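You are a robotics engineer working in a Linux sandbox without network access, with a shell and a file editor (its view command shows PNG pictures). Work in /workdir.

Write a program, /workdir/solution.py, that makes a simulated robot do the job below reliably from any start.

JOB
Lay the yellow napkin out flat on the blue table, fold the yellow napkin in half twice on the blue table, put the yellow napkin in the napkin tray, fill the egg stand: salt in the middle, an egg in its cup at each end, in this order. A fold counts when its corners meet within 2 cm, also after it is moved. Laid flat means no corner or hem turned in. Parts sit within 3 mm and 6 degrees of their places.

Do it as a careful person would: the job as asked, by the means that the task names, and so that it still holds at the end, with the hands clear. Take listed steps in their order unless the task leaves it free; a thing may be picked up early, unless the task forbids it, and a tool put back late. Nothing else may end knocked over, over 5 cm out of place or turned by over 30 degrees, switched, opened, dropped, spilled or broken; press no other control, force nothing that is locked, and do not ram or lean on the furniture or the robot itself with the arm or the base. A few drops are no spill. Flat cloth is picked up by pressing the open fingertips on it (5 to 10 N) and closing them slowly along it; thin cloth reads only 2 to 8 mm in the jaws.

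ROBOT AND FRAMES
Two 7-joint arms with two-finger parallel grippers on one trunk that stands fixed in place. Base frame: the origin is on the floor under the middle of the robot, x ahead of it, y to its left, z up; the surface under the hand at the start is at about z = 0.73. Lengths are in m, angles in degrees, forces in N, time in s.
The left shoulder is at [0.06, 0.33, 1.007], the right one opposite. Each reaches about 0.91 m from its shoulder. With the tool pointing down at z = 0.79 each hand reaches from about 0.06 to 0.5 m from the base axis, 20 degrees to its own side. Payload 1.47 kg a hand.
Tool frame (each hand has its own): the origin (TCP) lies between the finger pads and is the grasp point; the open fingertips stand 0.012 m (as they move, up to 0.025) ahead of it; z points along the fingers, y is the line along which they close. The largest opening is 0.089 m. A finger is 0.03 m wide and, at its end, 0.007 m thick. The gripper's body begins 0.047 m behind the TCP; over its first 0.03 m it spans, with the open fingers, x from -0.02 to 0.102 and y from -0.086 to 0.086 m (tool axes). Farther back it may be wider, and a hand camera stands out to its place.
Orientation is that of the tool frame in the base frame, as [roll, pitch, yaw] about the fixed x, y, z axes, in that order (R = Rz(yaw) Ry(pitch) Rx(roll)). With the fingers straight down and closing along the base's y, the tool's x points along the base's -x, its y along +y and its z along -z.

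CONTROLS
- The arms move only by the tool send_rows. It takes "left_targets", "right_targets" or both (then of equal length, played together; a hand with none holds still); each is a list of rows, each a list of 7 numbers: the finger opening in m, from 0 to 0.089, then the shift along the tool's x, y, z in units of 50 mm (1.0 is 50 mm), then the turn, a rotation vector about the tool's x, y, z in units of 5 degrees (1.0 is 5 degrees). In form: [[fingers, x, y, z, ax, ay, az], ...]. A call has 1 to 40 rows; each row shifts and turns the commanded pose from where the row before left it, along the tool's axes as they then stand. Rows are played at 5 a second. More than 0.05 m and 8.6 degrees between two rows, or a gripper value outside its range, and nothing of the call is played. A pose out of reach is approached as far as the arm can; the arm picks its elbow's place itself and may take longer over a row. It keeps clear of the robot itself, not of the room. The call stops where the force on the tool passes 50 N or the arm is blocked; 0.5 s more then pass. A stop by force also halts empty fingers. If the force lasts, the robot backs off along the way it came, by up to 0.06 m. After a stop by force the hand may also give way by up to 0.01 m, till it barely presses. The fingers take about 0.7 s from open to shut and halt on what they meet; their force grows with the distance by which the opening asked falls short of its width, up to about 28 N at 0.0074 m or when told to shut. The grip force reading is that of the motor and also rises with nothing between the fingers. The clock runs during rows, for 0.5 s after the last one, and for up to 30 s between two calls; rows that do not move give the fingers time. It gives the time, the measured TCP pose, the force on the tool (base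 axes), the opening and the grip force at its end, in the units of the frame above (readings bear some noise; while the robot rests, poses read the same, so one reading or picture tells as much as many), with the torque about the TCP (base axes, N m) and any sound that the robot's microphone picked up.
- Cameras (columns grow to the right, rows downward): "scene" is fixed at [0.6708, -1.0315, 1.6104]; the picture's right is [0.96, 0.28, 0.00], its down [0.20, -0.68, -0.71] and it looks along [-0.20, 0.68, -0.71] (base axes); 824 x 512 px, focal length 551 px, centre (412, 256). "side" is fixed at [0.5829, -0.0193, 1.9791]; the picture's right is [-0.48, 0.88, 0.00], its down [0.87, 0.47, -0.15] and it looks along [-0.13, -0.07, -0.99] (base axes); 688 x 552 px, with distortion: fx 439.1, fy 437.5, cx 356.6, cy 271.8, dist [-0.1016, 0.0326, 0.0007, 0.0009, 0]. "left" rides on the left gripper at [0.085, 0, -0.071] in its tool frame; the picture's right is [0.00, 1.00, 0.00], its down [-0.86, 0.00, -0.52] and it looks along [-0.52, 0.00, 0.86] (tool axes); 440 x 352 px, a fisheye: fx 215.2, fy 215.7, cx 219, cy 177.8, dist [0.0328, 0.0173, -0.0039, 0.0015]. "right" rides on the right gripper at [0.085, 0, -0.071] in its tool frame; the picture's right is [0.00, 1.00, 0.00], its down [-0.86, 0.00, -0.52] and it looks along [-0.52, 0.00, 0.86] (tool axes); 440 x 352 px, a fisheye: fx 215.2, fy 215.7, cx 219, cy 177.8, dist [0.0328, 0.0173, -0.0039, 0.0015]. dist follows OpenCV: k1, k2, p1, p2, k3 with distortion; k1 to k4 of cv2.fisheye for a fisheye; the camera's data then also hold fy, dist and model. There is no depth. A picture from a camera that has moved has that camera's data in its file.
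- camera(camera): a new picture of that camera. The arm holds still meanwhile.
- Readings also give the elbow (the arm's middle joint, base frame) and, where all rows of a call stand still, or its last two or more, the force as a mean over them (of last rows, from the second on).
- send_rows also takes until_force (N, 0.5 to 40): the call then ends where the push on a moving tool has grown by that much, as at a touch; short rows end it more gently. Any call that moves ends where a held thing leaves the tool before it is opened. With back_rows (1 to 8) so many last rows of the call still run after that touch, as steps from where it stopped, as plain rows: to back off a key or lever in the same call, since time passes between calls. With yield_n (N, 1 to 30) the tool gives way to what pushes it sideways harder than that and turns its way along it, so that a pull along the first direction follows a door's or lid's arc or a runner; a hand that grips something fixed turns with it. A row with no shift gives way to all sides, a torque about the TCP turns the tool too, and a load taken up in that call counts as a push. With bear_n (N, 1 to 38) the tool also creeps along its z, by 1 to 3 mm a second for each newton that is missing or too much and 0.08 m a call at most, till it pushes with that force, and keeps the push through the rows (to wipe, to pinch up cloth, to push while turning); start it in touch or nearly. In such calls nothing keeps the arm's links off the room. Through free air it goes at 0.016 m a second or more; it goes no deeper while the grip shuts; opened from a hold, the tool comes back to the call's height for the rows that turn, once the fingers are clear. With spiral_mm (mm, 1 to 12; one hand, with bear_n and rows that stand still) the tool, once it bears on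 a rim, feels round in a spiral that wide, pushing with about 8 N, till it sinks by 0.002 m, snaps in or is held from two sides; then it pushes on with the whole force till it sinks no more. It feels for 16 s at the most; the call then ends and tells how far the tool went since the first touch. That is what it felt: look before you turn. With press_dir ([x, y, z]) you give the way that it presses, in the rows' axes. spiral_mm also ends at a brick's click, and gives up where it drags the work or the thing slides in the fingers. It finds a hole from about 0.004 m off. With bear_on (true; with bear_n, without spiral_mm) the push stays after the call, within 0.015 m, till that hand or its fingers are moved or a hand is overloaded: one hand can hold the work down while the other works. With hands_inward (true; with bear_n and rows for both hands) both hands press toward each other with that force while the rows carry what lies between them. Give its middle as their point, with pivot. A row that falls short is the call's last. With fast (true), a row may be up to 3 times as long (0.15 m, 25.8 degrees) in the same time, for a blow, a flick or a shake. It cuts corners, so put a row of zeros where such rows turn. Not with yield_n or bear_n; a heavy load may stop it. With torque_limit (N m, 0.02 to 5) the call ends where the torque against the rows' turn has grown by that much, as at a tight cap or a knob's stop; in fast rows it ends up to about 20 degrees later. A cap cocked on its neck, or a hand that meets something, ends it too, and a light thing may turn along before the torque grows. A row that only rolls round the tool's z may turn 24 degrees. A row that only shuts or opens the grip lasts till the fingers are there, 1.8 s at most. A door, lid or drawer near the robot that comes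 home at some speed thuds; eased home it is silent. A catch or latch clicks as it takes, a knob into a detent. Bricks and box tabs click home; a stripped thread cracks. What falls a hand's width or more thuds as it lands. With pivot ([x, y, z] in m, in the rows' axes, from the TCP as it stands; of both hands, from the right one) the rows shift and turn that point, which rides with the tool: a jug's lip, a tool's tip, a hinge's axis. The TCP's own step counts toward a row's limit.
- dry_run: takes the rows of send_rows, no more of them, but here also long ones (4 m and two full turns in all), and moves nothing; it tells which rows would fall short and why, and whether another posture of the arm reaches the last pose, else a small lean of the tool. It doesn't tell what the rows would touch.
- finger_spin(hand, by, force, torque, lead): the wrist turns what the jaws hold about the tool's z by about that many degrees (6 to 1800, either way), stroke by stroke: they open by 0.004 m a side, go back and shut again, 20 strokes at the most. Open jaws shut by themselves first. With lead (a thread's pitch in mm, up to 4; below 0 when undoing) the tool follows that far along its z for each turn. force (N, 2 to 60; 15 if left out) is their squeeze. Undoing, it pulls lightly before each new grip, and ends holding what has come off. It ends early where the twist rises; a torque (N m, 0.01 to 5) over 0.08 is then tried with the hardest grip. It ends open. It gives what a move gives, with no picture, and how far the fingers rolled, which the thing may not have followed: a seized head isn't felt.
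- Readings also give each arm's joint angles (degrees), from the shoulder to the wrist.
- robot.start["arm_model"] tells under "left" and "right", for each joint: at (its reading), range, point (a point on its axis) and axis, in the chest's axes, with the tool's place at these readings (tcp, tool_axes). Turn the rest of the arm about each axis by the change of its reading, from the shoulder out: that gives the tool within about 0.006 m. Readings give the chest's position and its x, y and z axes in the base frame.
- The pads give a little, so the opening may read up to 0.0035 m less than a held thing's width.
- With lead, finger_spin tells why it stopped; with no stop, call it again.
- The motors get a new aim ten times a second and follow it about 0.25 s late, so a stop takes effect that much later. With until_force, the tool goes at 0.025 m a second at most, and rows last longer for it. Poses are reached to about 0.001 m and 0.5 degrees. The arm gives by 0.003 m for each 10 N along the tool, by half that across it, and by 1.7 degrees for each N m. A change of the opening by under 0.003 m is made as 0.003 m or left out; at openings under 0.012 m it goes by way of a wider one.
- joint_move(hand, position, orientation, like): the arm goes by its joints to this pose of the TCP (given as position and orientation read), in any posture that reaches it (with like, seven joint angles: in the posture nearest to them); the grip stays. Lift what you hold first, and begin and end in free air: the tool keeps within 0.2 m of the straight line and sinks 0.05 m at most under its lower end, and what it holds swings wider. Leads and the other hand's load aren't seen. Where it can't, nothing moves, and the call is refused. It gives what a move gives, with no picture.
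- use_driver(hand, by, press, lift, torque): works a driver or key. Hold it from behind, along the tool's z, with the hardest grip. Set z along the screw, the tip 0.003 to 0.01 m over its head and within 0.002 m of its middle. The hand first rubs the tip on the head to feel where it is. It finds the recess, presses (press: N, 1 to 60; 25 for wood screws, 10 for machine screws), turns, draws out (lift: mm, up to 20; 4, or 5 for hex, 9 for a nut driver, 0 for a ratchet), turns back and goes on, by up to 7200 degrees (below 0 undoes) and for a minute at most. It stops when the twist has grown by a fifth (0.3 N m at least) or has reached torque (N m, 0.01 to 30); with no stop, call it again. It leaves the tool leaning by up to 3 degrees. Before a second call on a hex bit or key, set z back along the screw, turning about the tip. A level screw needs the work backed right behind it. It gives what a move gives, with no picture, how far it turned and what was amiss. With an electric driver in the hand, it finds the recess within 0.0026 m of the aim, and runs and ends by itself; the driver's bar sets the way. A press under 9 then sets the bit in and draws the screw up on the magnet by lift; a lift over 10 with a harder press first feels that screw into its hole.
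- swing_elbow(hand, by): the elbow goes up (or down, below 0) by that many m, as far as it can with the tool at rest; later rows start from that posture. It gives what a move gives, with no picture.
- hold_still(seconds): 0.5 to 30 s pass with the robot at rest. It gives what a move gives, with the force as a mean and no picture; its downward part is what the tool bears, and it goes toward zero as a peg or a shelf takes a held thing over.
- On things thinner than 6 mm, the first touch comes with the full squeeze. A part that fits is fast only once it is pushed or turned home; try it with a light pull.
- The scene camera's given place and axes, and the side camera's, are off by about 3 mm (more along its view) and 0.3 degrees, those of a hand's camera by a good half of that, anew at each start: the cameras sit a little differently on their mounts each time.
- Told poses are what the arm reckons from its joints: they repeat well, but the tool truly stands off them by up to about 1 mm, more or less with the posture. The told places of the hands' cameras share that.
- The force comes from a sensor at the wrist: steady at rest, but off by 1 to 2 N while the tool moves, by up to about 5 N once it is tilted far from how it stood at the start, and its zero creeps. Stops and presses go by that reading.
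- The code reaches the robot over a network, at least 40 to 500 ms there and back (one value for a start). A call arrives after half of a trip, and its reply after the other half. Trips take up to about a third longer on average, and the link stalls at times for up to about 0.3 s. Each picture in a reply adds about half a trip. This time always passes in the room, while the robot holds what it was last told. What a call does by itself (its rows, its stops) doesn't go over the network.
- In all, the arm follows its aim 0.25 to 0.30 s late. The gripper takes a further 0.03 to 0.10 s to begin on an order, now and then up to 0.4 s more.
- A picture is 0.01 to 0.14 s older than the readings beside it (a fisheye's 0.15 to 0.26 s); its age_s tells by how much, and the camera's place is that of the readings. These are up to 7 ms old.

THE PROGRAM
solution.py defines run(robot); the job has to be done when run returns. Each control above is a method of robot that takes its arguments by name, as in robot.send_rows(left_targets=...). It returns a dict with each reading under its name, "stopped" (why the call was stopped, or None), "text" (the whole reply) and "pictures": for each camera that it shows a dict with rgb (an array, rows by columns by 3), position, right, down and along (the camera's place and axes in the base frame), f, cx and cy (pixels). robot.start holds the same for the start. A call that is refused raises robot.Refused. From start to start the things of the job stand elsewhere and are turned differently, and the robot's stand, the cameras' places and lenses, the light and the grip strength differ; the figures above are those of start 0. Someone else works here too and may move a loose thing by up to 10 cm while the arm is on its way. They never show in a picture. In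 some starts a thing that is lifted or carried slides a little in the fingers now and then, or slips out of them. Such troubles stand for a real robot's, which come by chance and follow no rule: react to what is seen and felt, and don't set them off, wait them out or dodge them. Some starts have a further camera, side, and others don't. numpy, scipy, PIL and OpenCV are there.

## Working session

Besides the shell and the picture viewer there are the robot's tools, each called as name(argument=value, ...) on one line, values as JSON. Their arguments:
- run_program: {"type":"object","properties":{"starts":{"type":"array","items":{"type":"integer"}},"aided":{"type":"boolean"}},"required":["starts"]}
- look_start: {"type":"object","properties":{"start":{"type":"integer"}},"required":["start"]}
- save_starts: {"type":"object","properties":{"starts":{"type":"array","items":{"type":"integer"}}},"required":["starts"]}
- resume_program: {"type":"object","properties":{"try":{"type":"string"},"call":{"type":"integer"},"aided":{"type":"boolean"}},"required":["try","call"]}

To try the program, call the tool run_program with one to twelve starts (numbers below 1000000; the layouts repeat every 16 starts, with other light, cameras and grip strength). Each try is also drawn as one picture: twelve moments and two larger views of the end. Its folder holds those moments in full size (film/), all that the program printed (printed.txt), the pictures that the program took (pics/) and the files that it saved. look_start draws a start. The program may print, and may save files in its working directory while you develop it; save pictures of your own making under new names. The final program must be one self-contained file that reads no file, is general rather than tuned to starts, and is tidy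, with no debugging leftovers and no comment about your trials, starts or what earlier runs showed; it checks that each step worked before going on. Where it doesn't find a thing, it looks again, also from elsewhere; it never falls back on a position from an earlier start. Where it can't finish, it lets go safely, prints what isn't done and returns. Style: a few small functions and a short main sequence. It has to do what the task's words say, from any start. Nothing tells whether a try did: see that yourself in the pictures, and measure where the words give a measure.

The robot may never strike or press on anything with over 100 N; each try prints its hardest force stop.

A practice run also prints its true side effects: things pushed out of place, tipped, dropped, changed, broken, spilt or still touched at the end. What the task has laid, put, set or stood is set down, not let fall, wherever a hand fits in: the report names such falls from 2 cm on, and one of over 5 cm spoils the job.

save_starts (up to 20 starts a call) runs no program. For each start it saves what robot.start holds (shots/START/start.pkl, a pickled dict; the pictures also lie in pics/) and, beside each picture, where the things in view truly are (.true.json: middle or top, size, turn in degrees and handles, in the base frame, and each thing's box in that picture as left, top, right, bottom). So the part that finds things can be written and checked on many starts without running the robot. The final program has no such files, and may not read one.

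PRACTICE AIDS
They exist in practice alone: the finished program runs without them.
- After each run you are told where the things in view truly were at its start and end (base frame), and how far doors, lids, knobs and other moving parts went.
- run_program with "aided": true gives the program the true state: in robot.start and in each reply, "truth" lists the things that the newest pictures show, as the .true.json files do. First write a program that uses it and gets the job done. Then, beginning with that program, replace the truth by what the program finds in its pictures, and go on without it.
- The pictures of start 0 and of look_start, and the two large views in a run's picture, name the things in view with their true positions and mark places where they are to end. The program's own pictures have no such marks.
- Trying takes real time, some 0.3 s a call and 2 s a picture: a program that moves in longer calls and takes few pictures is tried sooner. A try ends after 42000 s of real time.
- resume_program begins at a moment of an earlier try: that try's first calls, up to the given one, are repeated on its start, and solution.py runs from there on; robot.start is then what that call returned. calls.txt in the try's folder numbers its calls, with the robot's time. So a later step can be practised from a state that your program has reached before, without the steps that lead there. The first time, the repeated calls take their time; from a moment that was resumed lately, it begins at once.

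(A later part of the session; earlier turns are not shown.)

```bash
cd /workdir
cp -r src bak/037
for s in 48 49 50; do echo "=== $s"; grep -vE 'CANNOT|fall short|joints|quad|seen|still|picked|lower |rim |sits|SEAT' runs/037_start$s/log.txt | cut -c1-230; done
```

```text
=== 48
   4.0 PATCH [0.459, -0.19] 0 front 0.274 tray [0.4308, -0.5378] 5.788 {'height': 0.018, 'lean': 0, 'inset': 0.015, 'bite': 0.034}
  13.3 lens [-0.9529, -0.0434, 0.0]
  33.0 STOP stopped in row 6 (left hand): the force on the tool changed by as much as was asked
  60.8 STOP stopped in row 5 (left hand): the force on the tool changed by as much as was asked
  71.6 view 3 0.194 [0.143, 0.121, 0.219, 0.126] [15.0, 6.0, 30.0, 7.0] own=[[0.557, -0.243, 0.731], [0.499, -0.328, 0.733], [0.45, -0.306, 0.731], [0.51, -0.154, 0.731]] top=0.807 open=0.19
  78.9 lens right [-1.125, 0.875, 0.0] 0.999
  80.7 view 4 0.195 [0.141, 0.122, 0.22, 0.128] [15.0, 6.0, 31.0, 7.0] own=[[0.557, -0.243, 0.731], [0.499, -0.328, 0.733], [0.45, -0.306, 0.731], [0.51, -0.154, 0.731]] top=0.807 open=0.19
  80.7 BAR 1.140   6 0.123 [0.0, 0.0] facing -0.193 {1: 8, 2: 20}
  91.9 pinch [('l', [0.471, -0.137], 272, [0.0, 0.0]), ('r', [0.485, -0.259], -211, [0.0, 0.0])] [0.0035, 0.0035] [0.0035, 0.0035]
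  99.0 STOP stopped in row 8 (left hand): the force on the tool changed by as much as was asked
  99.0 stretched 0.174 [0.0035, 0.0035]
 103.8 tips [[0.6153, -0.0995, 0.7335], [0.6166, -0.2774, 0.7354]] [0.0035, 0.0035]
 103.8 TRUTH laid apart 262 own=[[0.406, -0.208, 0.731], [0.552, -0.369, 0.731], [0.606, -0.286, 0.737], [0.614, -0.114, 0.733]] top=0.779 open=0.34
 110.6 view 7 0.399 [0.247, 0.136, 0.16, 0.298] [32.0, 2.0, 0.0, 8.0] own=[[0.413, -0.22, 0.731], [0.556, -0.372, 0.731], [0.617, -0.303, 0.745], [0.613, -0.123, 0.731]] top=0.777 open=0.38
 110.6 BAR 2.476   -62 0.193 [0.0, 1.0] facing 0.970 {1: 8, 2: 22}
 123.5 pinch [('l', [0.616, -0.149], 47, [0.0, -0.07]), ('r', [0.446, -0.239], -326, [0.0, 0.0])] [0.0038, 0.0028] [0.0024, 0.0024]
 131.8 STOP stopped in row 10 (left hand): the force on the tool changed by as much as was asked
 131.8 stretched 0.264 [0.0028, 0.0024]
 136.6 tips [[0.6055, -0.0582, 0.7385], [0.6022, -0.3211, 0.7344]] [0.0032, 0.0024]
 136.6 TRUTH laid apart 316 own=[[0.603, -0.332, 0.741], [0.323, -0.214, 0.731], [0.502, -0.12, 0.731], [0.592, -0.051, 0.756]] top=0.774 open=0.55
 144.5 WOUND right [124.0, 27.0, -124.0, 111.0, 22.0, 86.0, 86.0] [16.0, 0.0, 0.0, 110.0, 0.0, 70.0, 106.0] [-0.0002, 0.0006, -0.0001]
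 148.0 UNWOUND right [15.0, -12.0, 0.0, 112.0, -0.0, 81.0, 106.0]
 148.0 view 10 0.625 [0.286, 0.32, 0.232, 0.187] [7.0, 13.0, 2.0, 21.0] own=[[0.635, -0.332, 0.746], [0.332, -0.215, 0.731], [0.508, -0.12, 0.731], [0.635, -0.061, 0.756]] top=0.761 open=0.58
 148.0 BAR 3.070   69 0.292 [0.84, 0.0] facing 0.977 {1: 8, 2: 23}
 161.3 pinch [('l', [0.362, -0.198], 147, [0.0, 0.0]), ('r', [0.636, -0.3], -8, [0.0, 0.0])] [0.0024, 0.0032] [0.0024, 0.0024]
 168.2 STOP stopped in row 3 (right hand): the force on the tool changed by as much as was asked
 168.2 stretched 0.308 [0.0024, 0.0024]
 173.0 tips [[0.6032, -0.0356, 0.7364], [0.6009, -0.3435, 0.7347]] [0.0024, 0.0024]
 173.0 TRUTH laid apart 446 own=[[0.601, -0.346, 0.745], [0.606, -0.02, 0.739], [0.306, -0.011, 0.735], [0.311, -0.334, 0.741]] top=0.751 open=0.87
 181.4 view 13 0.987 [0.331, 0.311, 0.336, 0.34] [18.0, 4.0, 4.0, 4.0] own=[[0.625, -0.34, 0.738], [0.631, -0.023, 0.743], [0.306, -0.011, 0.735], [0.311, -0.334, 0.741]] top=0.75 open=0.94
 181.4 BAR 3.639 whole toward 0 0.291 [0.13, 0.0] facing 0.995 {1: 8, 2: 23}
 193.9 pinch [('l', [0.331, -0.024], 91, [0.0, 0.0]), ('r', [0.332, -0.315], -82, [0.0, 0.0])] [0.0021, 0.0101] [0.0021, 0.0101]
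 200.5 stretched 0.300 [0.0021, 0.0101]
 206.1 tips [[0.3205, -0.0387, 0.733], [0.3197, -0.3401, 0.7349]] [0.0021, 0.0101]
 206.1 TRUTH laid apart 447 own=[[0.624, -0.36, 0.733], [0.62, -0.027, 0.743], [0.32, -0.032, 0.748], [0.317, -0.352, 0.748]] top=0.751 open=0.94
 213.7 view 16 1.016 [0.336, 0.332, 0.336, 0.332] [4.0, 6.0, 3.0, 4.0] own=[[0.624, -0.36, 0.733], [0.62, -0.027, 0.743], [0.302, -0.027, 0.741], [0.301, -0.353, 0.74]] top=0.744 open=0.97
 213.7 FLAT
 217.0 corners [0.3028, -0.0289] [0.3007, -0.352] expected [[0.2989, -0.0239], [0.2977, -0.36]]
 217.0 FOLD {'height': 0.018, 'lean': 0, 'inset': 0.015, 'bite': 0.034} inset 0.015 out 0.040 lane [0.274, -0.19] 0 span 0.293
 217.0 TRUTH before apart 463 own=[[0.624, -0.36, 0.733], [0.62, -0.027, 0.743], [0.302, -0.027, 0.741], [0.301, -0.353, 0.74]] top=0.744 open=0.97
 225.4 pinch [('l', [0.329, -0.044], 270, [0.0, 0.0]), ('r', [0.327, -0.337], -270, [0.0, 0.0])] [0.0024, 0.0084] [0.0024, 0.008]
 230.4 TRUTH hung apart 454 own=[[0.203, -0.351, 0.741], [0.237, -0.027, 0.743], [0.234, -0.034, 1.064], [0.231, -0.346, 1.048]] top=1.064 open=0.09
 236.2 corners [0.316, -0.0245] [0.313, -0.3445] expected [[0.309, -0.0285], [0.309, -0.3515]]
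 236.2 TRUTH look apart 341 own=[[0.313, -0.356, 0.733], [0.315, -0.025, 0.731], [0.389, -0.034, 0.815], [0.386, -0.348, 0.8]] top=0.815 open=0.54
 236.2 aim [0.3333, -0.1847] -0.537 0.019
 240.0 tips [[0.3345, -0.038, 0.7481], [0.3322, -0.3317, 0.7486]] [0.0024, 0.0084]
 240.0 TRUTH laid apart 331 own=[[0.313, -0.356, 0.734], [0.312, -0.025, 0.731], [0.334, -0.028, 0.768], [0.329, -0.342, 0.753]] top=0.768 open=0.49
 244.4 TRUTH released apart 334 own=[[0.312, -0.356, 0.732], [0.31, -0.025, 0.731], [0.314, -0.022, 0.747], [0.316, -0.347, 0.739]] top=0.749 open=0.5
 246.8 view 21 0.515 [0.166, 0.341, 0.167, 0.335] [2.0, 3.0, 5.0, 1.0] own=[[0.312, -0.356, 0.732], [0.31, -0.025, 0.731], [0.314, -0.022, 0.747], [0.316, -0.347, 0.739]] top=0.749 open=0.5
 246.8 HALF True
 246.8 SLIDE -85 [0.0748, -0.0036]
 261.6 TRUTH slid apart 335 own=[[0.292, -0.124, 0.732], [0.622, -0.09, 0.731], [0.626, -0.095, 0.744], [0.302, -0.127, 0.739]] top=0.749 open=0.51
 264.8 view 22 0.518 [0.166, 0.34, 0.168, 0.338] [3.0, 3.0, 4.0, 1.0] own=[[0.292, -0.124, 0.732], [0.622, -0.09, 0.731], [0.626, -0.095, 0.744], [0.302, -0.127, 0.739]] top=0.749 open=0.51
 268.1 corners [0.2971, -0.1242] [0.3076, -0.2839] expected [[0.2918, -0.1217], [0.3069, -0.287]]
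 268.1 FOLD {'height': 0.018, 'lean': 0, 'inset': 0.015, 'bite': 0.034} inset 0.015 out 0.040 lane [0.274, -0.19] 0 span 0.130
 268.1 TRUTH before apart 335 own=[[0.292, -0.124, 0.732], [0.622, -0.09, 0.731], [0.626, -0.095, 0.744], [0.302, -0.127, 0.739]] top=0.749 open=0.51
 277.7 pinch [('l', [0.332, -0.137], 274, [0.0, 0.0]), ('r', [0.341, -0.267], -266, [0.0, 0.0])] [0.0028, 0.0038] [0.0028, 0.0035]
 281.9 TRUTH hung apart 334 own=[[0.233, -0.111, 1.062], [0.205, -0.112, 0.73], [0.239, -0.118, 0.734], [0.235, -0.108, 1.063]] top=1.064 open=0.06
 287.5 corners [0.318, -0.112] [0.3115, -0.255] expected [[0.309, -0.11], [0.309, -0.27]]
 287.5 TRUTH look apart 111 own=[[0.387, -0.113, 0.82], [0.319, -0.111, 0.744], [0.323, -0.107, 0.731], [0.388, -0.11, 0.821]] top=0.821 open=0.24
 287.5 aim [0.3341, -0.1928] -2.601 0.020
 291.4 tips [[0.3371, -0.1275, 0.7482], [0.3308, -0.2582, 0.7485]] [0.0028, 0.0035]
 291.4 TRUTH laid apart 47 own=[[0.337, -0.114, 0.774], [0.32, -0.11, 0.743], [0.323, -0.107, 0.731], [0.338, -0.112, 0.775]] top=0.775 open=0.22
 295.8 TRUTH released apart 22 own=[[0.308, -0.112, 0.744], [0.319, -0.107, 0.738], [0.323, -0.107, 0.731], [0.308, -0.115, 0.745]] top=0.754 open=0.24
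 298.2 view 27 0.249 [0.17, 0.163, 0.152, 0.173] [6.0, 0.0, 1.0, 1.0] own=[[0.308, -0.112, 0.744], [0.319, -0.107, 0.738], [0.323, -0.107, 0.731], [0.308, -0.115, 0.745]] top=0.754 open=0.24
 298.2 QUARTER True
 303.2 STOW tray [0.4316, -0.5367] 6.055 turn -81.465 final 50.818
 308.7 unmoved 0.924
 317.0 pinch [('r', [0.443, -0.234], -132, [0.0, 0.0])] [0.0049] [0.0038]
 317.0 TRUTH lifted apart 21 own=[[0.303, -0.106, 0.744], [0.316, -0.1, 0.738], [0.319, -0.1, 0.731], [0.305, -0.109, 0.744]] top=0.767 open=0.22
 326.0 tips [[0.3793, -0.6024, 0.7437]] [0.0038]
 326.0 TRUTH laid apart 31 own=[[0.508, -0.462, 0.748], [0.518, -0.476, 0.748], [0.524, -0.48, 0.739], [0.501, -0.462, 0.749]] top=0.761 open=0.24
 330.0 TRUTH stowed apart 30 own=[[0.509, -0.462, 0.748], [0.518, -0.476, 0.748], [0.524, -0.48, 0.739], [0.502, -0.462, 0.749]] top=0.757 open=0.25
 333.2 WOUND right [86.0, 54.0, -130.0, 118.0, 39.0, 100.0, 40.0] [-10.0, 0.0, 0.0, 110.0, 0.0, 70.0, 80.0] [0.0004, -0.0002, 0.0005]
 336.9 UNWOUND right [-10.0, -24.0, 0.0, 122.0, 0.0, 82.0, 80.0]
 336.9 view 30 0.203 [0.173, 0.129, 0.19, 0.119] [3.0, 1.0, 15.0, 5.0] own=[[0.509, -0.462, 0.748], [0.518, -0.476, 0.748], [0.524, -0.48, 0.739], [0.502, -0.462, 0.749]] top=0.757 open=0.25
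 339.4 view 31 0.264 [0.156, 0.159, 0.177, 0.192] [5.0, 3.0, 6.0, 18.0] own=[[0.509, -0.462, 0.748], [0.518, -0.476, 0.748], [0.524, -0.48, 0.739], [0.502, -0.462, 0.749]] top=0.757 open=0.25
 339.4 IN TRAY -0.021
=== 49
   3.4 PATCH [0.549, -0.14] 0 front 0.364 tray [0.5616, -0.4981] 14.821 {'height': 0.018, 'lean': 0, 'inset': 0.009, 'bite': 0.046}
  11.4 lens [1.3854, -0.0177, 0.0]
  29.6 STOP stopped in row 6 (left hand): the force on the tool changed by as much as was asked
  39.8 WOUND right [148.0, -13.0, -123.0, 89.0, -11.0, 84.0, 116.0] [18.0, 0.0, 0.0, 110.0, 0.0, 70.0, 108.0] [0.0001, 0.0, -0.0006]
  43.1 UNWOUND right [22.0, 7.0, -4.0, 90.0, 1.0, 83.0, 108.0]
  43.1 view 2 0.225 [0.216, 0.158, 0.2, 0.165] [15.0, 36.0, 2.0, 54.0] own=[[0.703, -0.204, 0.731], [0.646, -0.265, 0.731], [0.611, -0.209, 0.768], [0.715, -0.07, 0.731]] top=0.789 open=0.21
  48.6 SHORT {'right': [-0.002, -0.038, -0.0]} ['right hand out of reach, approached as far as the arm can: row 8 (row 8: the arm is stretched; short by 0.02 m and 20.0 degrees)']
  48.6 lens right [1.375, -1.5, 0.0] 0.977
  50.9 view 3 0.224 [0.217, 0.159, 0.198, 0.162] [14.0, 37.0, 2.0, 52.0] own=[[0.703, -0.204, 0.731], [0.646, -0.265, 0.731], [0.611, -0.209, 0.768], [0.715, -0.07, 0.731]] top=0.789 open=0.21
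  50.9 BAR 0.505   2 0.120 [0.0, 0.0] facing 0.975 {1: 8, 2: 21}
  61.0 SHORT {'left': [-0.01, -0.001, -0.022], 'right': [-0.005, -0.001, -0.015]} ['left hand out of reach, approached as far as the arm can: row 2 (row 2: the arm is stretched; short by 0.009 m and 0.0 degrees)']
  61.0 pinch [('l', [0.651, -0.151], 255, [-0.26, 0.07]), ('r', [0.655, -0.271], -276, [0.0, 0.0])] [0.008, 0.0084] [0.0067, 0.0048]
  66.5 STOP stopped in row 3 (left hand): the force on the tool changed by as much as was asked
  66.5 stretched 0.122 [0.0036, 0.0044]
  71.3 tips [[0.7311, -0.0804, 0.7436], [0.7302, -0.2006, 0.7376]] [0.0036, 0.0053]
  71.3 TRUTH laid apart 233 own=[[0.632, 0.004, 0.731], [0.693, -0.197, 0.736], [0.745, -0.152, 0.756], [0.721, 0.034, 0.735]] top=0.782 open=0.23
  77.3 view 6 0.278 [0.135, 0.265, 0.178, 0.149] [16.0, 4.0, 36.0, 5.0] own=[[0.672, 0.006, 0.731], [0.727, -0.198, 0.732], [0.793, -0.156, 0.731], [0.773, 0.036, 0.735]] top=0.789 open=0.27
  77.3 BAR 1.352   3 0.119 [0.16, 0.0] facing 0.946 {1: 8, 2: 20}
  87.4 SHORT {'left': [-0.009, 0.001, -0.022], 'right': [-0.007, -0.003, -0.018]} ['left hand out of reach, approached as far as the arm can: row 2 (row 2: the arm is stretched; short by 0.004 m and 0.0 degrees)']
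  87.4 pinch [('l', [0.708, -0.017], 259, [-0.26, 0.0]), ('r', [0.714, -0.136], -244, [0.0, 0.0])] [0.0021, 0.0021] [0.0021, 0.0021]
  93.9 STOP stopped in row 4 (left hand): the force on the tool changed by as much as was asked
  93.9 stretched 0.128 [0.0021, 0.0021]
  99.6 tips [[0.7249, -0.0647, 0.7379], [0.7247, -0.1961, 0.7348]] [0.0021, 0.0021]
  99.6 TRUTH laid apart 391 own=[[0.73, -0.042, 0.741], [0.667, -0.305, 0.735], [0.423, -0.284, 0.731], [0.435, -0.078, 0.731]] top=0.761 open=0.63
 106.3 view 9 0.730 [0.247, 0.342, 0.245, 0.327] [3.0, 32.0, 34.0, 9.0] own=[[0.76, -0.04, 0.741], [0.669, -0.307, 0.732], [0.424, -0.284, 0.731], [0.437, -0.078, 0.731]] top=0.76 open=0.7
 106.3 BAR 4.815 whole toward -84 0.301 [0.84, 0.89] facing 0.992 {1: 8, 2: 22}
 117.0 pinch [('l', [0.76, -0.074], 195, [0.64, 0.0]), ('r', [0.461, -0.107], -169, [0.0, 0.0])] [0.0036, 0.004] [0.0017, 0.0023]
 122.2 stretched 0.301 [0.0017, 0.0023]
 127.7 tips [[0.4082, 0.011, 0.7349], [0.4093, -0.2926, 0.7357]] [0.0017, 0.0023]
 127.7 TRUTH laid apart 445 own=[[0.41, 0.002, 0.733], [0.715, 0.006, 0.733], [0.715, -0.322, 0.731], [0.411, -0.312, 0.738]] top=0.755 open=0.93
 133.6 view 12 0.991 [0.331, 0.33, 0.327, 0.329] [7.0, 4.0, 4.0, 10.0] own=[[0.398, 0.014, 0.731], [0.715, 0.006, 0.733], [0.715, -0.322, 0.731], [0.4, -0.312, 0.732]] top=0.745 open=0.95
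 133.6 BAR 5.885 whole  0 0.297 [0.52, 0.9] facing -0.999 {1: 8, 2: 23}
 144.9 pinch [('l', [0.693, -0.006], 88, [0.42, 0.0]), ('r', [0.692, -0.303], -93, [0.0, 0.0])] [0.0084, 0.0017] [0.0017, 0.0017]
 148.9 stretched 0.297 [0.0017, 0.0017]
 153.5 tips [[0.697, 0.0061, 0.7383], [0.6976, -0.2887, 0.7369]] [0.0017, 0.0017]
 153.5 TRUTH laid apart 455 own=[[0.394, 0.028, 0.731], [0.699, 0.025, 0.737], [0.719, -0.291, 0.731], [0.392, -0.307, 0.731]] top=0.749 open=0.93
 160.3 view 15 0.991 [0.342, 0.328, 0.324, 0.324] [12.0, 2.0, 4.0, 2.0] own=[[0.402, 0.022, 0.731], [0.716, 0.008, 0.733], [0.73, -0.305, 0.731], [0.4, -0.313, 0.731]] top=0.745 open=0.96
 160.3 BAR 4.162   0 0.305 [0.09, 0.86] facing 0.993 {1: 8, 2: 23}
 171.1 pinch [('l', [0.428, 0.006], 80, [0.0, 0.0]), ('r', [0.428, -0.298], -90, [0.0, 0.0])] [0.0032, 0.0021] [0.0023, 0.0021]
 176.4 STOP stopped in row 2 (left hand): the force on the tool changed by as much as was asked
 176.4 stretched 0.307 [0.0023, 0.0021]
 181.0 tips [[0.6971, 0.0154, 0.7345], [0.6989, -0.2939, 0.7358]] [0.0023, 0.0021]
 181.0 TRUTH laid apart 454 own=[[0.7, 0.028, 0.737], [0.405, 0.018, 0.744], [0.393, -0.307, 0.735], [0.699, -0.309, 0.739]] top=0.75 open=0.9
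 188.7 view 18 1.019 [0.331, 0.335, 0.336, 0.329] [8.0, 2.0, 1.0, 1.0] own=[[0.719, 0.026, 0.744], [0.405, 0.018, 0.744], [0.393, -0.307, 0.735], [0.72, -0.308, 0.743]] top=0.745 open=0.96
 188.7 FLAT
 190.9 corners [0.4006, 0.0199] [0.3969, -0.3084] expected [[0.3941, 0.0219], [0.3939, -0.3094]]
 190.9 FOLD {'height': 0.018, 'lean': 0, 'inset': 0.009, 'bite': 0.046} inset 0.009 out 0.040 lane [0.364, -0.14] 0 span 0.310
 190.9 TRUTH before apart 466 own=[[0.719, 0.026, 0.744], [0.405, 0.018, 0.744], [0.393, -0.307, 0.735], [0.72, -0.308, 0.743]] top=0.745 open=0.96
 197.7 pinch [('l', [0.426, 0.011], 269, [0.0, 0.0]), ('r', [0.423, -0.3], -271, [0.0, 0.0])] [0.0027, 0.0023] [0.0023, 0.0021]
 201.9 TRUTH hung apart 459 own=[[0.345, 0.028, 0.743], [0.326, 0.022, 1.06], [0.326, -0.303, 1.061], [0.347, -0.306, 0.753]] top=1.064 open=0.1
 207.2 corners [0.408, 0.0197] [0.432, -0.3132] expected [[0.399, 0.0242], [0.399, -0.3042]]
 207.2 TRUTH look apart 351 own=[[0.405, 0.017, 0.731], [0.481, 0.022, 0.81], [0.48, -0.304, 0.813], [0.431, -0.316, 0.731]] top=0.815 open=0.49
 207.2 aim [0.4388, -0.1454] 4.124 0.019
 209.3 tips [[0.4279, 0.0097, 0.7482], [0.4497, -0.3009, 0.7482]] [0.0023, 0.0021]
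 209.3 TRUTH laid apart 335 own=[[0.401, 0.019, 0.731], [0.428, 0.016, 0.764], [0.451, -0.31, 0.765], [0.432, -0.315, 0.731]] top=0.768 open=0.49
 213.2 TRUTH released apart 336 own=[[0.399, 0.018, 0.731], [0.415, 0.015, 0.747], [0.424, -0.306, 0.744], [0.432, -0.316, 0.731]] top=0.749 open=0.49
 214.9 view 23 0.484 [0.342, 0.151, 0.338, 0.16] [6.0, 5.0, 6.0, 4.0] own=[[0.399, 0.018, 0.731], [0.415, 0.015, 0.747], [0.424, -0.306, 0.744], [0.432, -0.316, 0.731]] top=0.749 open=0.49
 214.9 HALF True
 214.9 SLIDE -85 [0.072, -0.0003]
 228.3 TRUTH slid apart 329 own=[[0.704, -0.018, 0.731], [0.705, -0.035, 0.746], [0.393, -0.086, 0.743], [0.384, -0.095, 0.731]] top=0.748 open=0.49
 231.6 view 24 0.483 [0.153, 0.34, 0.16, 0.335] [3.0, 8.0, 6.0, 3.0] own=[[0.704, -0.018, 0.731], [0.705, -0.035, 0.746], [0.393, -0.086, 0.743], [0.384, -0.095, 0.731]] top=0.748 open=0.49
 233.9 corners [0.3837, -0.0919] [0.4183, -0.2441] expected [[0.3851, -0.0936], [0.4181, -0.2431]]
 233.9 FOLD {'height': 0.018, 'lean': 0, 'inset': 0.009, 'bite': 0.046} inset 0.009 out 0.040 lane [0.364, -0.14] 0 span 0.138
 233.9 TRUTH before apart 329 own=[[0.704, -0.018, 0.731], [0.705, -0.035, 0.746], [0.393, -0.086, 0.743], [0.384, -0.095, 0.731]] top=0.748 open=0.49
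 242.0 pinch [('l', [0.431, -0.09], 283, [0.0, 0.0]), ('r', [0.461, -0.225], -257, [0.0, 0.0])] [0.0023, 0.0032] [0.0023, 0.0032]
 245.4 TRUTH hung apart 310 own=[[0.292, -0.068, 0.73], [0.323, -0.076, 0.733], [0.324, -0.058, 1.038], [0.323, -0.074, 1.038]] top=1.051 open=0.05
 250.5 corners [0.415, -0.061] [0.421, -0.224] expected [[0.399, -0.062], [0.399, -0.218]]
 250.5 TRUTH look apart 98 own=[[0.42, -0.065, 0.752], [0.424, -0.066, 0.731], [0.48, -0.057, 0.811], [0.479, -0.072, 0.81]] top=0.824 open=0.24
 250.5 aim [0.4496, -0.1378] 2.107 0.032
 252.6 tips [[0.447, -0.0696, 0.7479], [0.452, -0.2069, 0.7482]] [0.0023, 0.0032]
 252.6 TRUTH laid apart 41 own=[[0.42, -0.065, 0.752], [0.423, -0.066, 0.731], [0.447, -0.057, 0.763], [0.447, -0.072, 0.762]] top=0.776 open=0.24
 255.7 TRUTH released apart 17 own=[[0.418, -0.059, 0.741], [0.424, -0.064, 0.731], [0.422, -0.054, 0.742], [0.416, -0.07, 0.74]] top=0.754 open=0.25
 257.6 view 29 0.250 [0.163, 0.156, 0.162, 0.175] [7.0, 1.0, 1.0, 1.0] own=[[0.418, -0.059, 0.741], [0.424, -0.064, 0.731], [0.422, -0.054, 0.742], [0.416, -0.07, 0.74]] top=0.754 open=0.25
 257.6 QUARTER True
 263.3 STOW tray [0.56, -0.4994] 14.756 turn -74.633 final 48.590
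 268.0 unmoved 0.892
 275.1 pinch [('r', [0.549, -0.185], -132, [0.0, 0.0])] [0.004] [0.0036]
 275.1 TRUTH lifted apart 17 own=[[0.416, -0.055, 0.734], [0.422, -0.057, 0.731], [0.419, -0.049, 0.736], [0.413, -0.065, 0.733]] top=0.772 open=0.23
 282.9 tips [[0.5172, -0.5728, 0.7432]] [0.0036]
 282.9 TRUTH laid apart 40 own=[[0.631, -0.428, 0.755], [0.643, -0.432, 0.737], [0.622, -0.428, 0.743], [0.606, -0.417, 0.743]] top=0.767 open=0.25
 285.9 TRUTH stowed apart 40 own=[[0.631, -0.428, 0.755], [0.643, -0.431, 0.737], [0.622, -0.427, 0.742], [0.606, -0.416, 0.742]] top=0.758 open=0.26
 287.8 view 32 0.192 [0.106, 0.17, 0.133, 0.189] [14.0, 3.0, 3.0, 16.0] own=[[0.631, -0.428, 0.755], [0.643, -0.431, 0.737], [0.622, -0.427, 0.742], [0.606, -0.416, 0.742]] top=0.758 open=0.26
 289.5 view 33 0.268 [0.173, 0.168, 0.166, 0.188] [10.0, 14.0, 2.0, 15.0] own=[[0.631, -0.428, 0.755], [0.643, -0.431, 0.737], [0.622, -0.427, 0.742], [0.606, -0.416, 0.742]] top=0.758 open=0.26
 289.5 IN TRAY -0.018
 316.6 STOP stopped in row 10 (left hand): the force on the tool changed by as much as was asked
 341.9 STOP stopped in row 10 (left hand): the force on the tool changed by as much as was asked
 366.6 STOP stopped in row 10 (left hand): the force on the tool changed by as much as was asked
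 395.1 STOP stopped in row 14 (left hand): the force on the tool changed by as much as was asked
 422.3 STOP stopped in row 6 (left hand): the force on the tool changed by as much as was asked
 446.5 STOP stopped in row 13 (left hand): the force on the tool changed by as much as was asked
 453.6 TRUTH end apart 40 own=[[0.631, -0.428, 0.755], [0.643, -0.431, 0.737], [0.622, -0.427, 0.742], [0.606, -0.416, 0.742]] top=0.758 open=0.26
=== 50
   4.2 PATCH [0.505, -0.067] 0 front 0.320 tray [0.6038, -0.3857] -0.532 {'height': 0.005, 'lean': 40, 'inset': 0.009, 'bite': 0.046}
  14.4 lens [0.2486, -0.5342, 0.0]
  37.0 STOP stopped in row 12 (left hand): the force on the tool changed by as much as was asked
  66.9 STOP stopped in row 6 (left hand): the force on the tool changed by as much as was asked
  78.8 WOUND left [95.0, 79.0, -134.0, 122.0, 53.0, 118.0, 50.0] [17.0, 0.0, 0.0, 110.0, 0.0, 70.0, 107.0] [-0.0004, -0.0003, -0.0009]
  83.3 UNWOUND left [15.0, -28.0, 1.0, 128.0, 1.0, 80.0, 106.0]
  83.3 view 3 0.195 [0.132, 0.122, 0.25, 0.133] [3.0, 13.0, 19.0, 23.0] own=[[0.618, -0.109, 0.731], [0.605, -0.201, 0.731], [0.535, -0.185, 0.731], [0.562, -0.022, 0.731]] top=0.802 open=0.18
  91.6 lens right [0.125, -1.5, 0.0] 0.997
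  93.8 view 4 0.195 [0.135, 0.121, 0.245, 0.13] [4.0, 14.0, 18.0, 19.0] own=[[0.618, -0.109, 0.731], [0.605, -0.201, 0.731], [0.535, -0.185, 0.731], [0.562, -0.022, 0.731]] top=0.802 open=0.18
  93.8 BAR 1.270   20 0.159 [0.0, 0.0] facing -0.077 {1: 8, 2: 23}
 108.8 pinch [('l', [0.524, -0.019], 170, [0.0, 0.0]), ('r', [0.579, -0.168], 0, [0.0, 0.0])] [0.0051, 0.0075] [0.0024, 0.0024]
 118.3 STOP stopped in row 14 (left hand): the force on the tool changed by as much as was asked
 118.3 stretched 0.272 [0.0024, 0.0024]
 123.2 tips [[0.6408, 0.0689, 0.7353], [0.6416, -0.2027, 0.7362]] [0.0024, 0.0024]
 123.2 TRUTH laid apart 291 own=[[0.399, -0.088, 0.731], [0.654, -0.222, 0.745], [0.509, -0.111, 0.731], [0.613, 0.066, 0.731]] top=0.755 open=0.5
 133.4 view 7 0.581 [0.36, 0.302, 0.168, 0.377] [17.0, 59.0, 1.0, 64.0] own=[[0.401, -0.094, 0.731], [0.663, -0.252, 0.753], [0.509, -0.111, 0.732], [0.626, 0.066, 0.731]] top=0.771 open=0.56
 133.4 BAR 3.280   -45 0.225 [0.0, 1.0] facing 0.996 {1: 8, 2: 23}
 147.4 pinch [('l', [0.596, 0.054], 38, [0.0, 0.0]), ('r', [0.436, -0.104], -313, [0.0, 0.0])] [0.0021, 0.0033] [0.0021, 0.0024]
 154.2 STOP stopped in row 3 (right hand): the force on the tool changed by as much as was asked
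 154.2 stretched 0.226 [0.0021, 0.0015]
 159.4 tips [[0.656, 0.0416, 0.7364], [0.6574, -0.1871, 0.7359]] [0.0021, 0.0015]
 159.4 TRUTH laid apart 448 own=[[0.657, -0.195, 0.757], [0.349, -0.186, 0.731], [0.354, 0.134, 0.731], [0.614, 0.088, 0.732]] top=0.757 open=0.89
 168.6 view 10 1.007 [0.331, 0.327, 0.324, 0.34] [4.0, 11.0, 0.0, 8.0] own=[[0.692, -0.199, 0.734], [0.358, -0.187, 0.731], [0.36, 0.132, 0.731], [0.677, 0.112, 0.758]] top=0.758 open=0.95
 168.6 BAR 6.338 whole  1 0.298 [0.52, 1.0] facing -0.996 {1: 8, 2: 23}
 182.9 pinch [('l', [0.662, 0.115], 97, [0.0, 0.0]), ('r', [0.667, -0.183], -85, [0.0, 0.0])] [0.0, 0.0048] [0.0, 0.0015]
 191.3 view 12 0.990 [0.321, 0.328, 0.338, 0.331] [10.0, 4.0, 11.0, 5.0] own=[[0.684, -0.198, 0.735], [0.365, -0.191, 0.731], [0.364, 0.128, 0.731], [0.686, 0.124, 0.731]] top=0.746 open=0.94
 191.3 BAR 5.470 whole toward 1 0.289 [0.32, 1.0] facing 0.997 {1: 8, 2: 23}
 204.9 pinch [('l', [0.389, 0.114], 87, [0.0, 0.0]), ('r', [0.396, -0.174], -84, [0.0, 0.0])] [0.0015, 0.0021] [0.0015, 0.0021]
 211.7 STOP stopped in row 2 (left hand): the force on the tool changed by as much as was asked
 211.7 stretched 0.287 [0.0015, 0.0021]
 216.4 tips [[0.3651, 0.077, 0.7357], [0.3649, -0.2106, 0.7353]] [0.0015, 0.0021]
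 216.4 TRUTH laid apart 454 own=[[0.669, -0.247, 0.735], [0.366, -0.22, 0.737], [0.357, 0.083, 0.733], [0.682, 0.08, 0.736]] top=0.749 open=0.95
 225.0 view 15 1.012 [0.327, 0.334, 0.338, 0.334] [13.0, 3.0, 5.0, 11.0] own=[[0.669, -0.247, 0.735], [0.349, -0.221, 0.731], [0.353, 0.089, 0.731], [0.682, 0.08, 0.736]] top=0.744 open=0.97
 225.0 BAR 6.426 whole  -3 0.300 [0.63, 1.0] facing -0.997 {1: 8, 2: 23}
 238.8 pinch [('l', [0.658, 0.068], 89, [0.0, 0.0]), ('r', [0.644, -0.232], -87, [0.0, 0.0])] [0.0021, 0.0024] [0.0021, 0.0015]
 243.9 stretched 0.300 [0.0021, 0.0015]
 249.0 tips [[0.6535, 0.0841, 0.7354], [0.6544, -0.2166, 0.7355]] [0.0021, 0.0015]
 249.0 TRUTH laid apart 459 own=[[0.656, -0.232, 0.745], [0.338, -0.208, 0.731], [0.348, 0.108, 0.731], [0.654, 0.098, 0.738]] top=0.747 open=0.94
 257.6 view 18 1.012 [0.333, 0.338, 0.326, 0.333] [12.0, 3.0, 5.0, 7.0] own=[[0.668, -0.227, 0.736], [0.34, -0.208, 0.731], [0.347, 0.108, 0.731], [0.671, 0.1, 0.731]] top=0.742 open=0.97
 257.6 FLAT
 261.6 corners [0.3496, 0.1139] [0.3408, -0.2144] expected [[0.3437, 0.116], [0.3337, -0.2172]]
 261.6 FOLD {'height': 0.005, 'lean': 40, 'inset': 0.009, 'bite': 0.046} inset 0.022 out 0.040 lane [0.32, -0.067] 0 span 0.284
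 261.6 TRUTH before apart 464 own=[[0.668, -0.227, 0.736], [0.34, -0.208, 0.731], [0.347, 0.108, 0.731], [0.671, 0.1, 0.731]] top=0.742 open=0.97
 271.2 pinch [('l', [0.375, 0.091], 268, [0.0, 0.0]), ('r', [0.367, -0.193], -272, [0.0, 0.0])] [0.0021, 0.0084] [0.0021, 0.0021]
 276.2 TRUTH hung apart 446 own=[[0.302, -0.235, 0.742], [0.28, -0.215, 1.046], [0.279, 0.09, 1.046], [0.317, 0.092, 0.748]] top=1.058 open=0.14
 283.6 corners [0.346, 0.0922] [0.353, -0.2322] expected [[0.355, 0.0972], [0.355, -0.2312]]
 283.6 TRUTH look apart 337 own=[[0.352, -0.23, 0.731], [0.435, -0.215, 0.796], [0.435, 0.09, 0.797], [0.35, 0.094, 0.739]] top=0.808 open=0.54
 283.6 aim [0.3605, -0.0698] 1.236 0.011
 288.9 tips [[0.358, 0.072, 0.7355], [0.3634, -0.213, 0.7359]] [0.0021, 0.0021]
 288.9 TRUTH laid apart 320 own=[[0.352, -0.23, 0.731], [0.363, -0.219, 0.737], [0.358, 0.088, 0.737], [0.347, 0.09, 0.743]] top=0.749 open=0.48
 294.2 TRUTH released apart 323 own=[[0.356, -0.232, 0.731], [0.351, -0.222, 0.731], [0.315, 0.087, 0.735], [0.318, 0.089, 0.734]] top=0.746 open=0.49
 297.1 view 23 0.482 [0.33, 0.152, 0.342, 0.163] [10.0, 6.0, 6.0, 6.0] own=[[0.356, -0.232, 0.731], [0.351, -0.222, 0.731], [0.315, 0.087, 0.735], [0.318, 0.089, 0.734]] top=0.746 open=0.49
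 297.1 HALF True
 297.1 SLIDE -85 [0.1087, -0.0046]
 313.1 TRUTH slid apart 325 own=[[0.341, -0.035, 0.731], [0.351, -0.028, 0.731], [0.656, 0.04, 0.733], [0.658, 0.038, 0.732]] top=0.746 open=0.5
 316.5 view 24 0.478 [0.156, 0.34, 0.157, 0.33] [9.0, 5.0, 5.0, 2.0] own=[[0.341, -0.035, 0.731], [0.351, -0.028, 0.731], [0.656, 0.04, 0.733], [0.658, 0.038, 0.732]] top=0.746 open=0.5
 320.5 corners [0.337, -0.0322] [0.3645, -0.1836] expected [[0.3357, -0.0253], [0.3655, -0.1783]]
 320.5 FOLD {'height': 0.005, 'lean': 40, 'inset': 0.009, 'bite': 0.046} inset 0.009 out 0.040 lane [0.32, -0.067] 0 span 0.136
 320.5 TRUTH before apart 325 own=[[0.341, -0.035, 0.731], [0.351, -0.028, 0.731], [0.656, 0.04, 0.733], [0.658, 0.038, 0.732]] top=0.746 open=0.5
 331.5 pinch [('l', [0.384, -0.033], 280, [0.0, 0.0]), ('r', [0.408, -0.167], -260, [0.0, 0.0])] [0.0048, 0.0045] [0.0024, 0.0024]
 336.9 TRUTH hung apart 299 own=[[0.28, 0.002, 1.027], [0.281, 0.002, 1.028], [0.297, 0.025, 0.741], [0.263, 0.005, 0.73]] top=1.051 open=0.05
 344.2 corners [0.3695, 0.0365] [0.356, -0.129] expected [[0.355, 0.01], [0.355, -0.144]]
 344.2 TRUTH look apart 94 own=[[0.436, 0.003, 0.798], [0.436, 0.003, 0.799], [0.379, 0.04, 0.74], [0.37, 0.016, 0.733]] top=0.822 open=0.27
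 344.2 aim [0.3872, -0.0422] -4.665 0.024
 349.4 tips [[0.3929, 0.0255, 0.7351], [0.3812, -0.1103, 0.7355]] [0.0024, 0.0024]
 349.4 TRUTH laid apart 29 own=[[0.393, 0.027, 0.738], [0.393, 0.027, 0.738], [0.375, 0.039, 0.739], [0.367, 0.016, 0.732]] top=0.761 open=0.25
 355.6 TRUTH released apart 28 own=[[0.392, 0.027, 0.735], [0.384, 0.03, 0.736], [0.372, 0.041, 0.737], [0.366, 0.016, 0.732]] top=0.756 open=0.26
 358.4 view 29 0.267 [0.172, 0.178, 0.152, 0.184] [15.0, 5.0, 3.0, 2.0] own=[[0.392, 0.027, 0.735], [0.384, 0.03, 0.736], [0.372, 0.041, 0.737], [0.366, 0.016, 0.732]] top=0.756 open=0.26
 358.4 QUARTER True
 364.0 STOW tray [0.6039, -0.3875] -0.397 turn 1.975 final 40.883
 370.2 unmoved 0.978
 379.9 pinch [('r', [0.487, -0.11], -141, [0.0, 0.0])] [0.0027] [0.0024]
 379.9 TRUTH lifted apart 27 own=[[0.389, 0.031, 0.735], [0.382, 0.034, 0.735], [0.37, 0.045, 0.737], [0.364, 0.021, 0.732]] top=0.763 open=0.23
 390.3 tips [[0.6628, -0.4476, 0.7427]] [0.0024]
 390.3 TRUTH laid apart 28 own=[[0.554, -0.318, 0.74], [0.537, -0.306, 0.737], [0.54, -0.297, 0.74], [0.535, -0.324, 0.737]] top=0.758 open=0.26
 395.0 TRUTH stowed apart 29 own=[[0.554, -0.317, 0.74], [0.537, -0.306, 0.737], [0.54, -0.296, 0.74], [0.535, -0.324, 0.737]] top=0.762 open=0.27
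 398.4 WOUND right [91.0, 34.0, -104.0, 98.0, 33.0, 91.0, 75.0] [10.0, 0.0, 0.0, 110.0, 0.0, 70.0, 100.0] [0.001, -0.0003, 0.0006]
 402.7 UNWOUND right [20.0, -2.0, -10.0, 101.0, -0.0, 81.0, 101.0]
 402.7 view 32 0.241 [0.181, 0.157, 0.163, 0.151] [9.0, 4.0, 6.0, 8.0] own=[[0.554, -0.317, 0.74], [0.537, -0.306, 0.737], [0.54, -0.296, 0.74], [0.535, -0.324, 0.737]] top=0.762 open=0.27
 405.9 view 33 0.287 [0.171, 0.182, 0.176, 0.191] [14.0, 17.0, 6.0, 12.0] own=[[0.554, -0.317, 0.74], [0.537, -0.306, 0.737], [0.54, -0.296, 0.74], [0.535, -0.324, 0.737]] top=0.762 open=0.27
 405.9 IN TRAY -0.018
```

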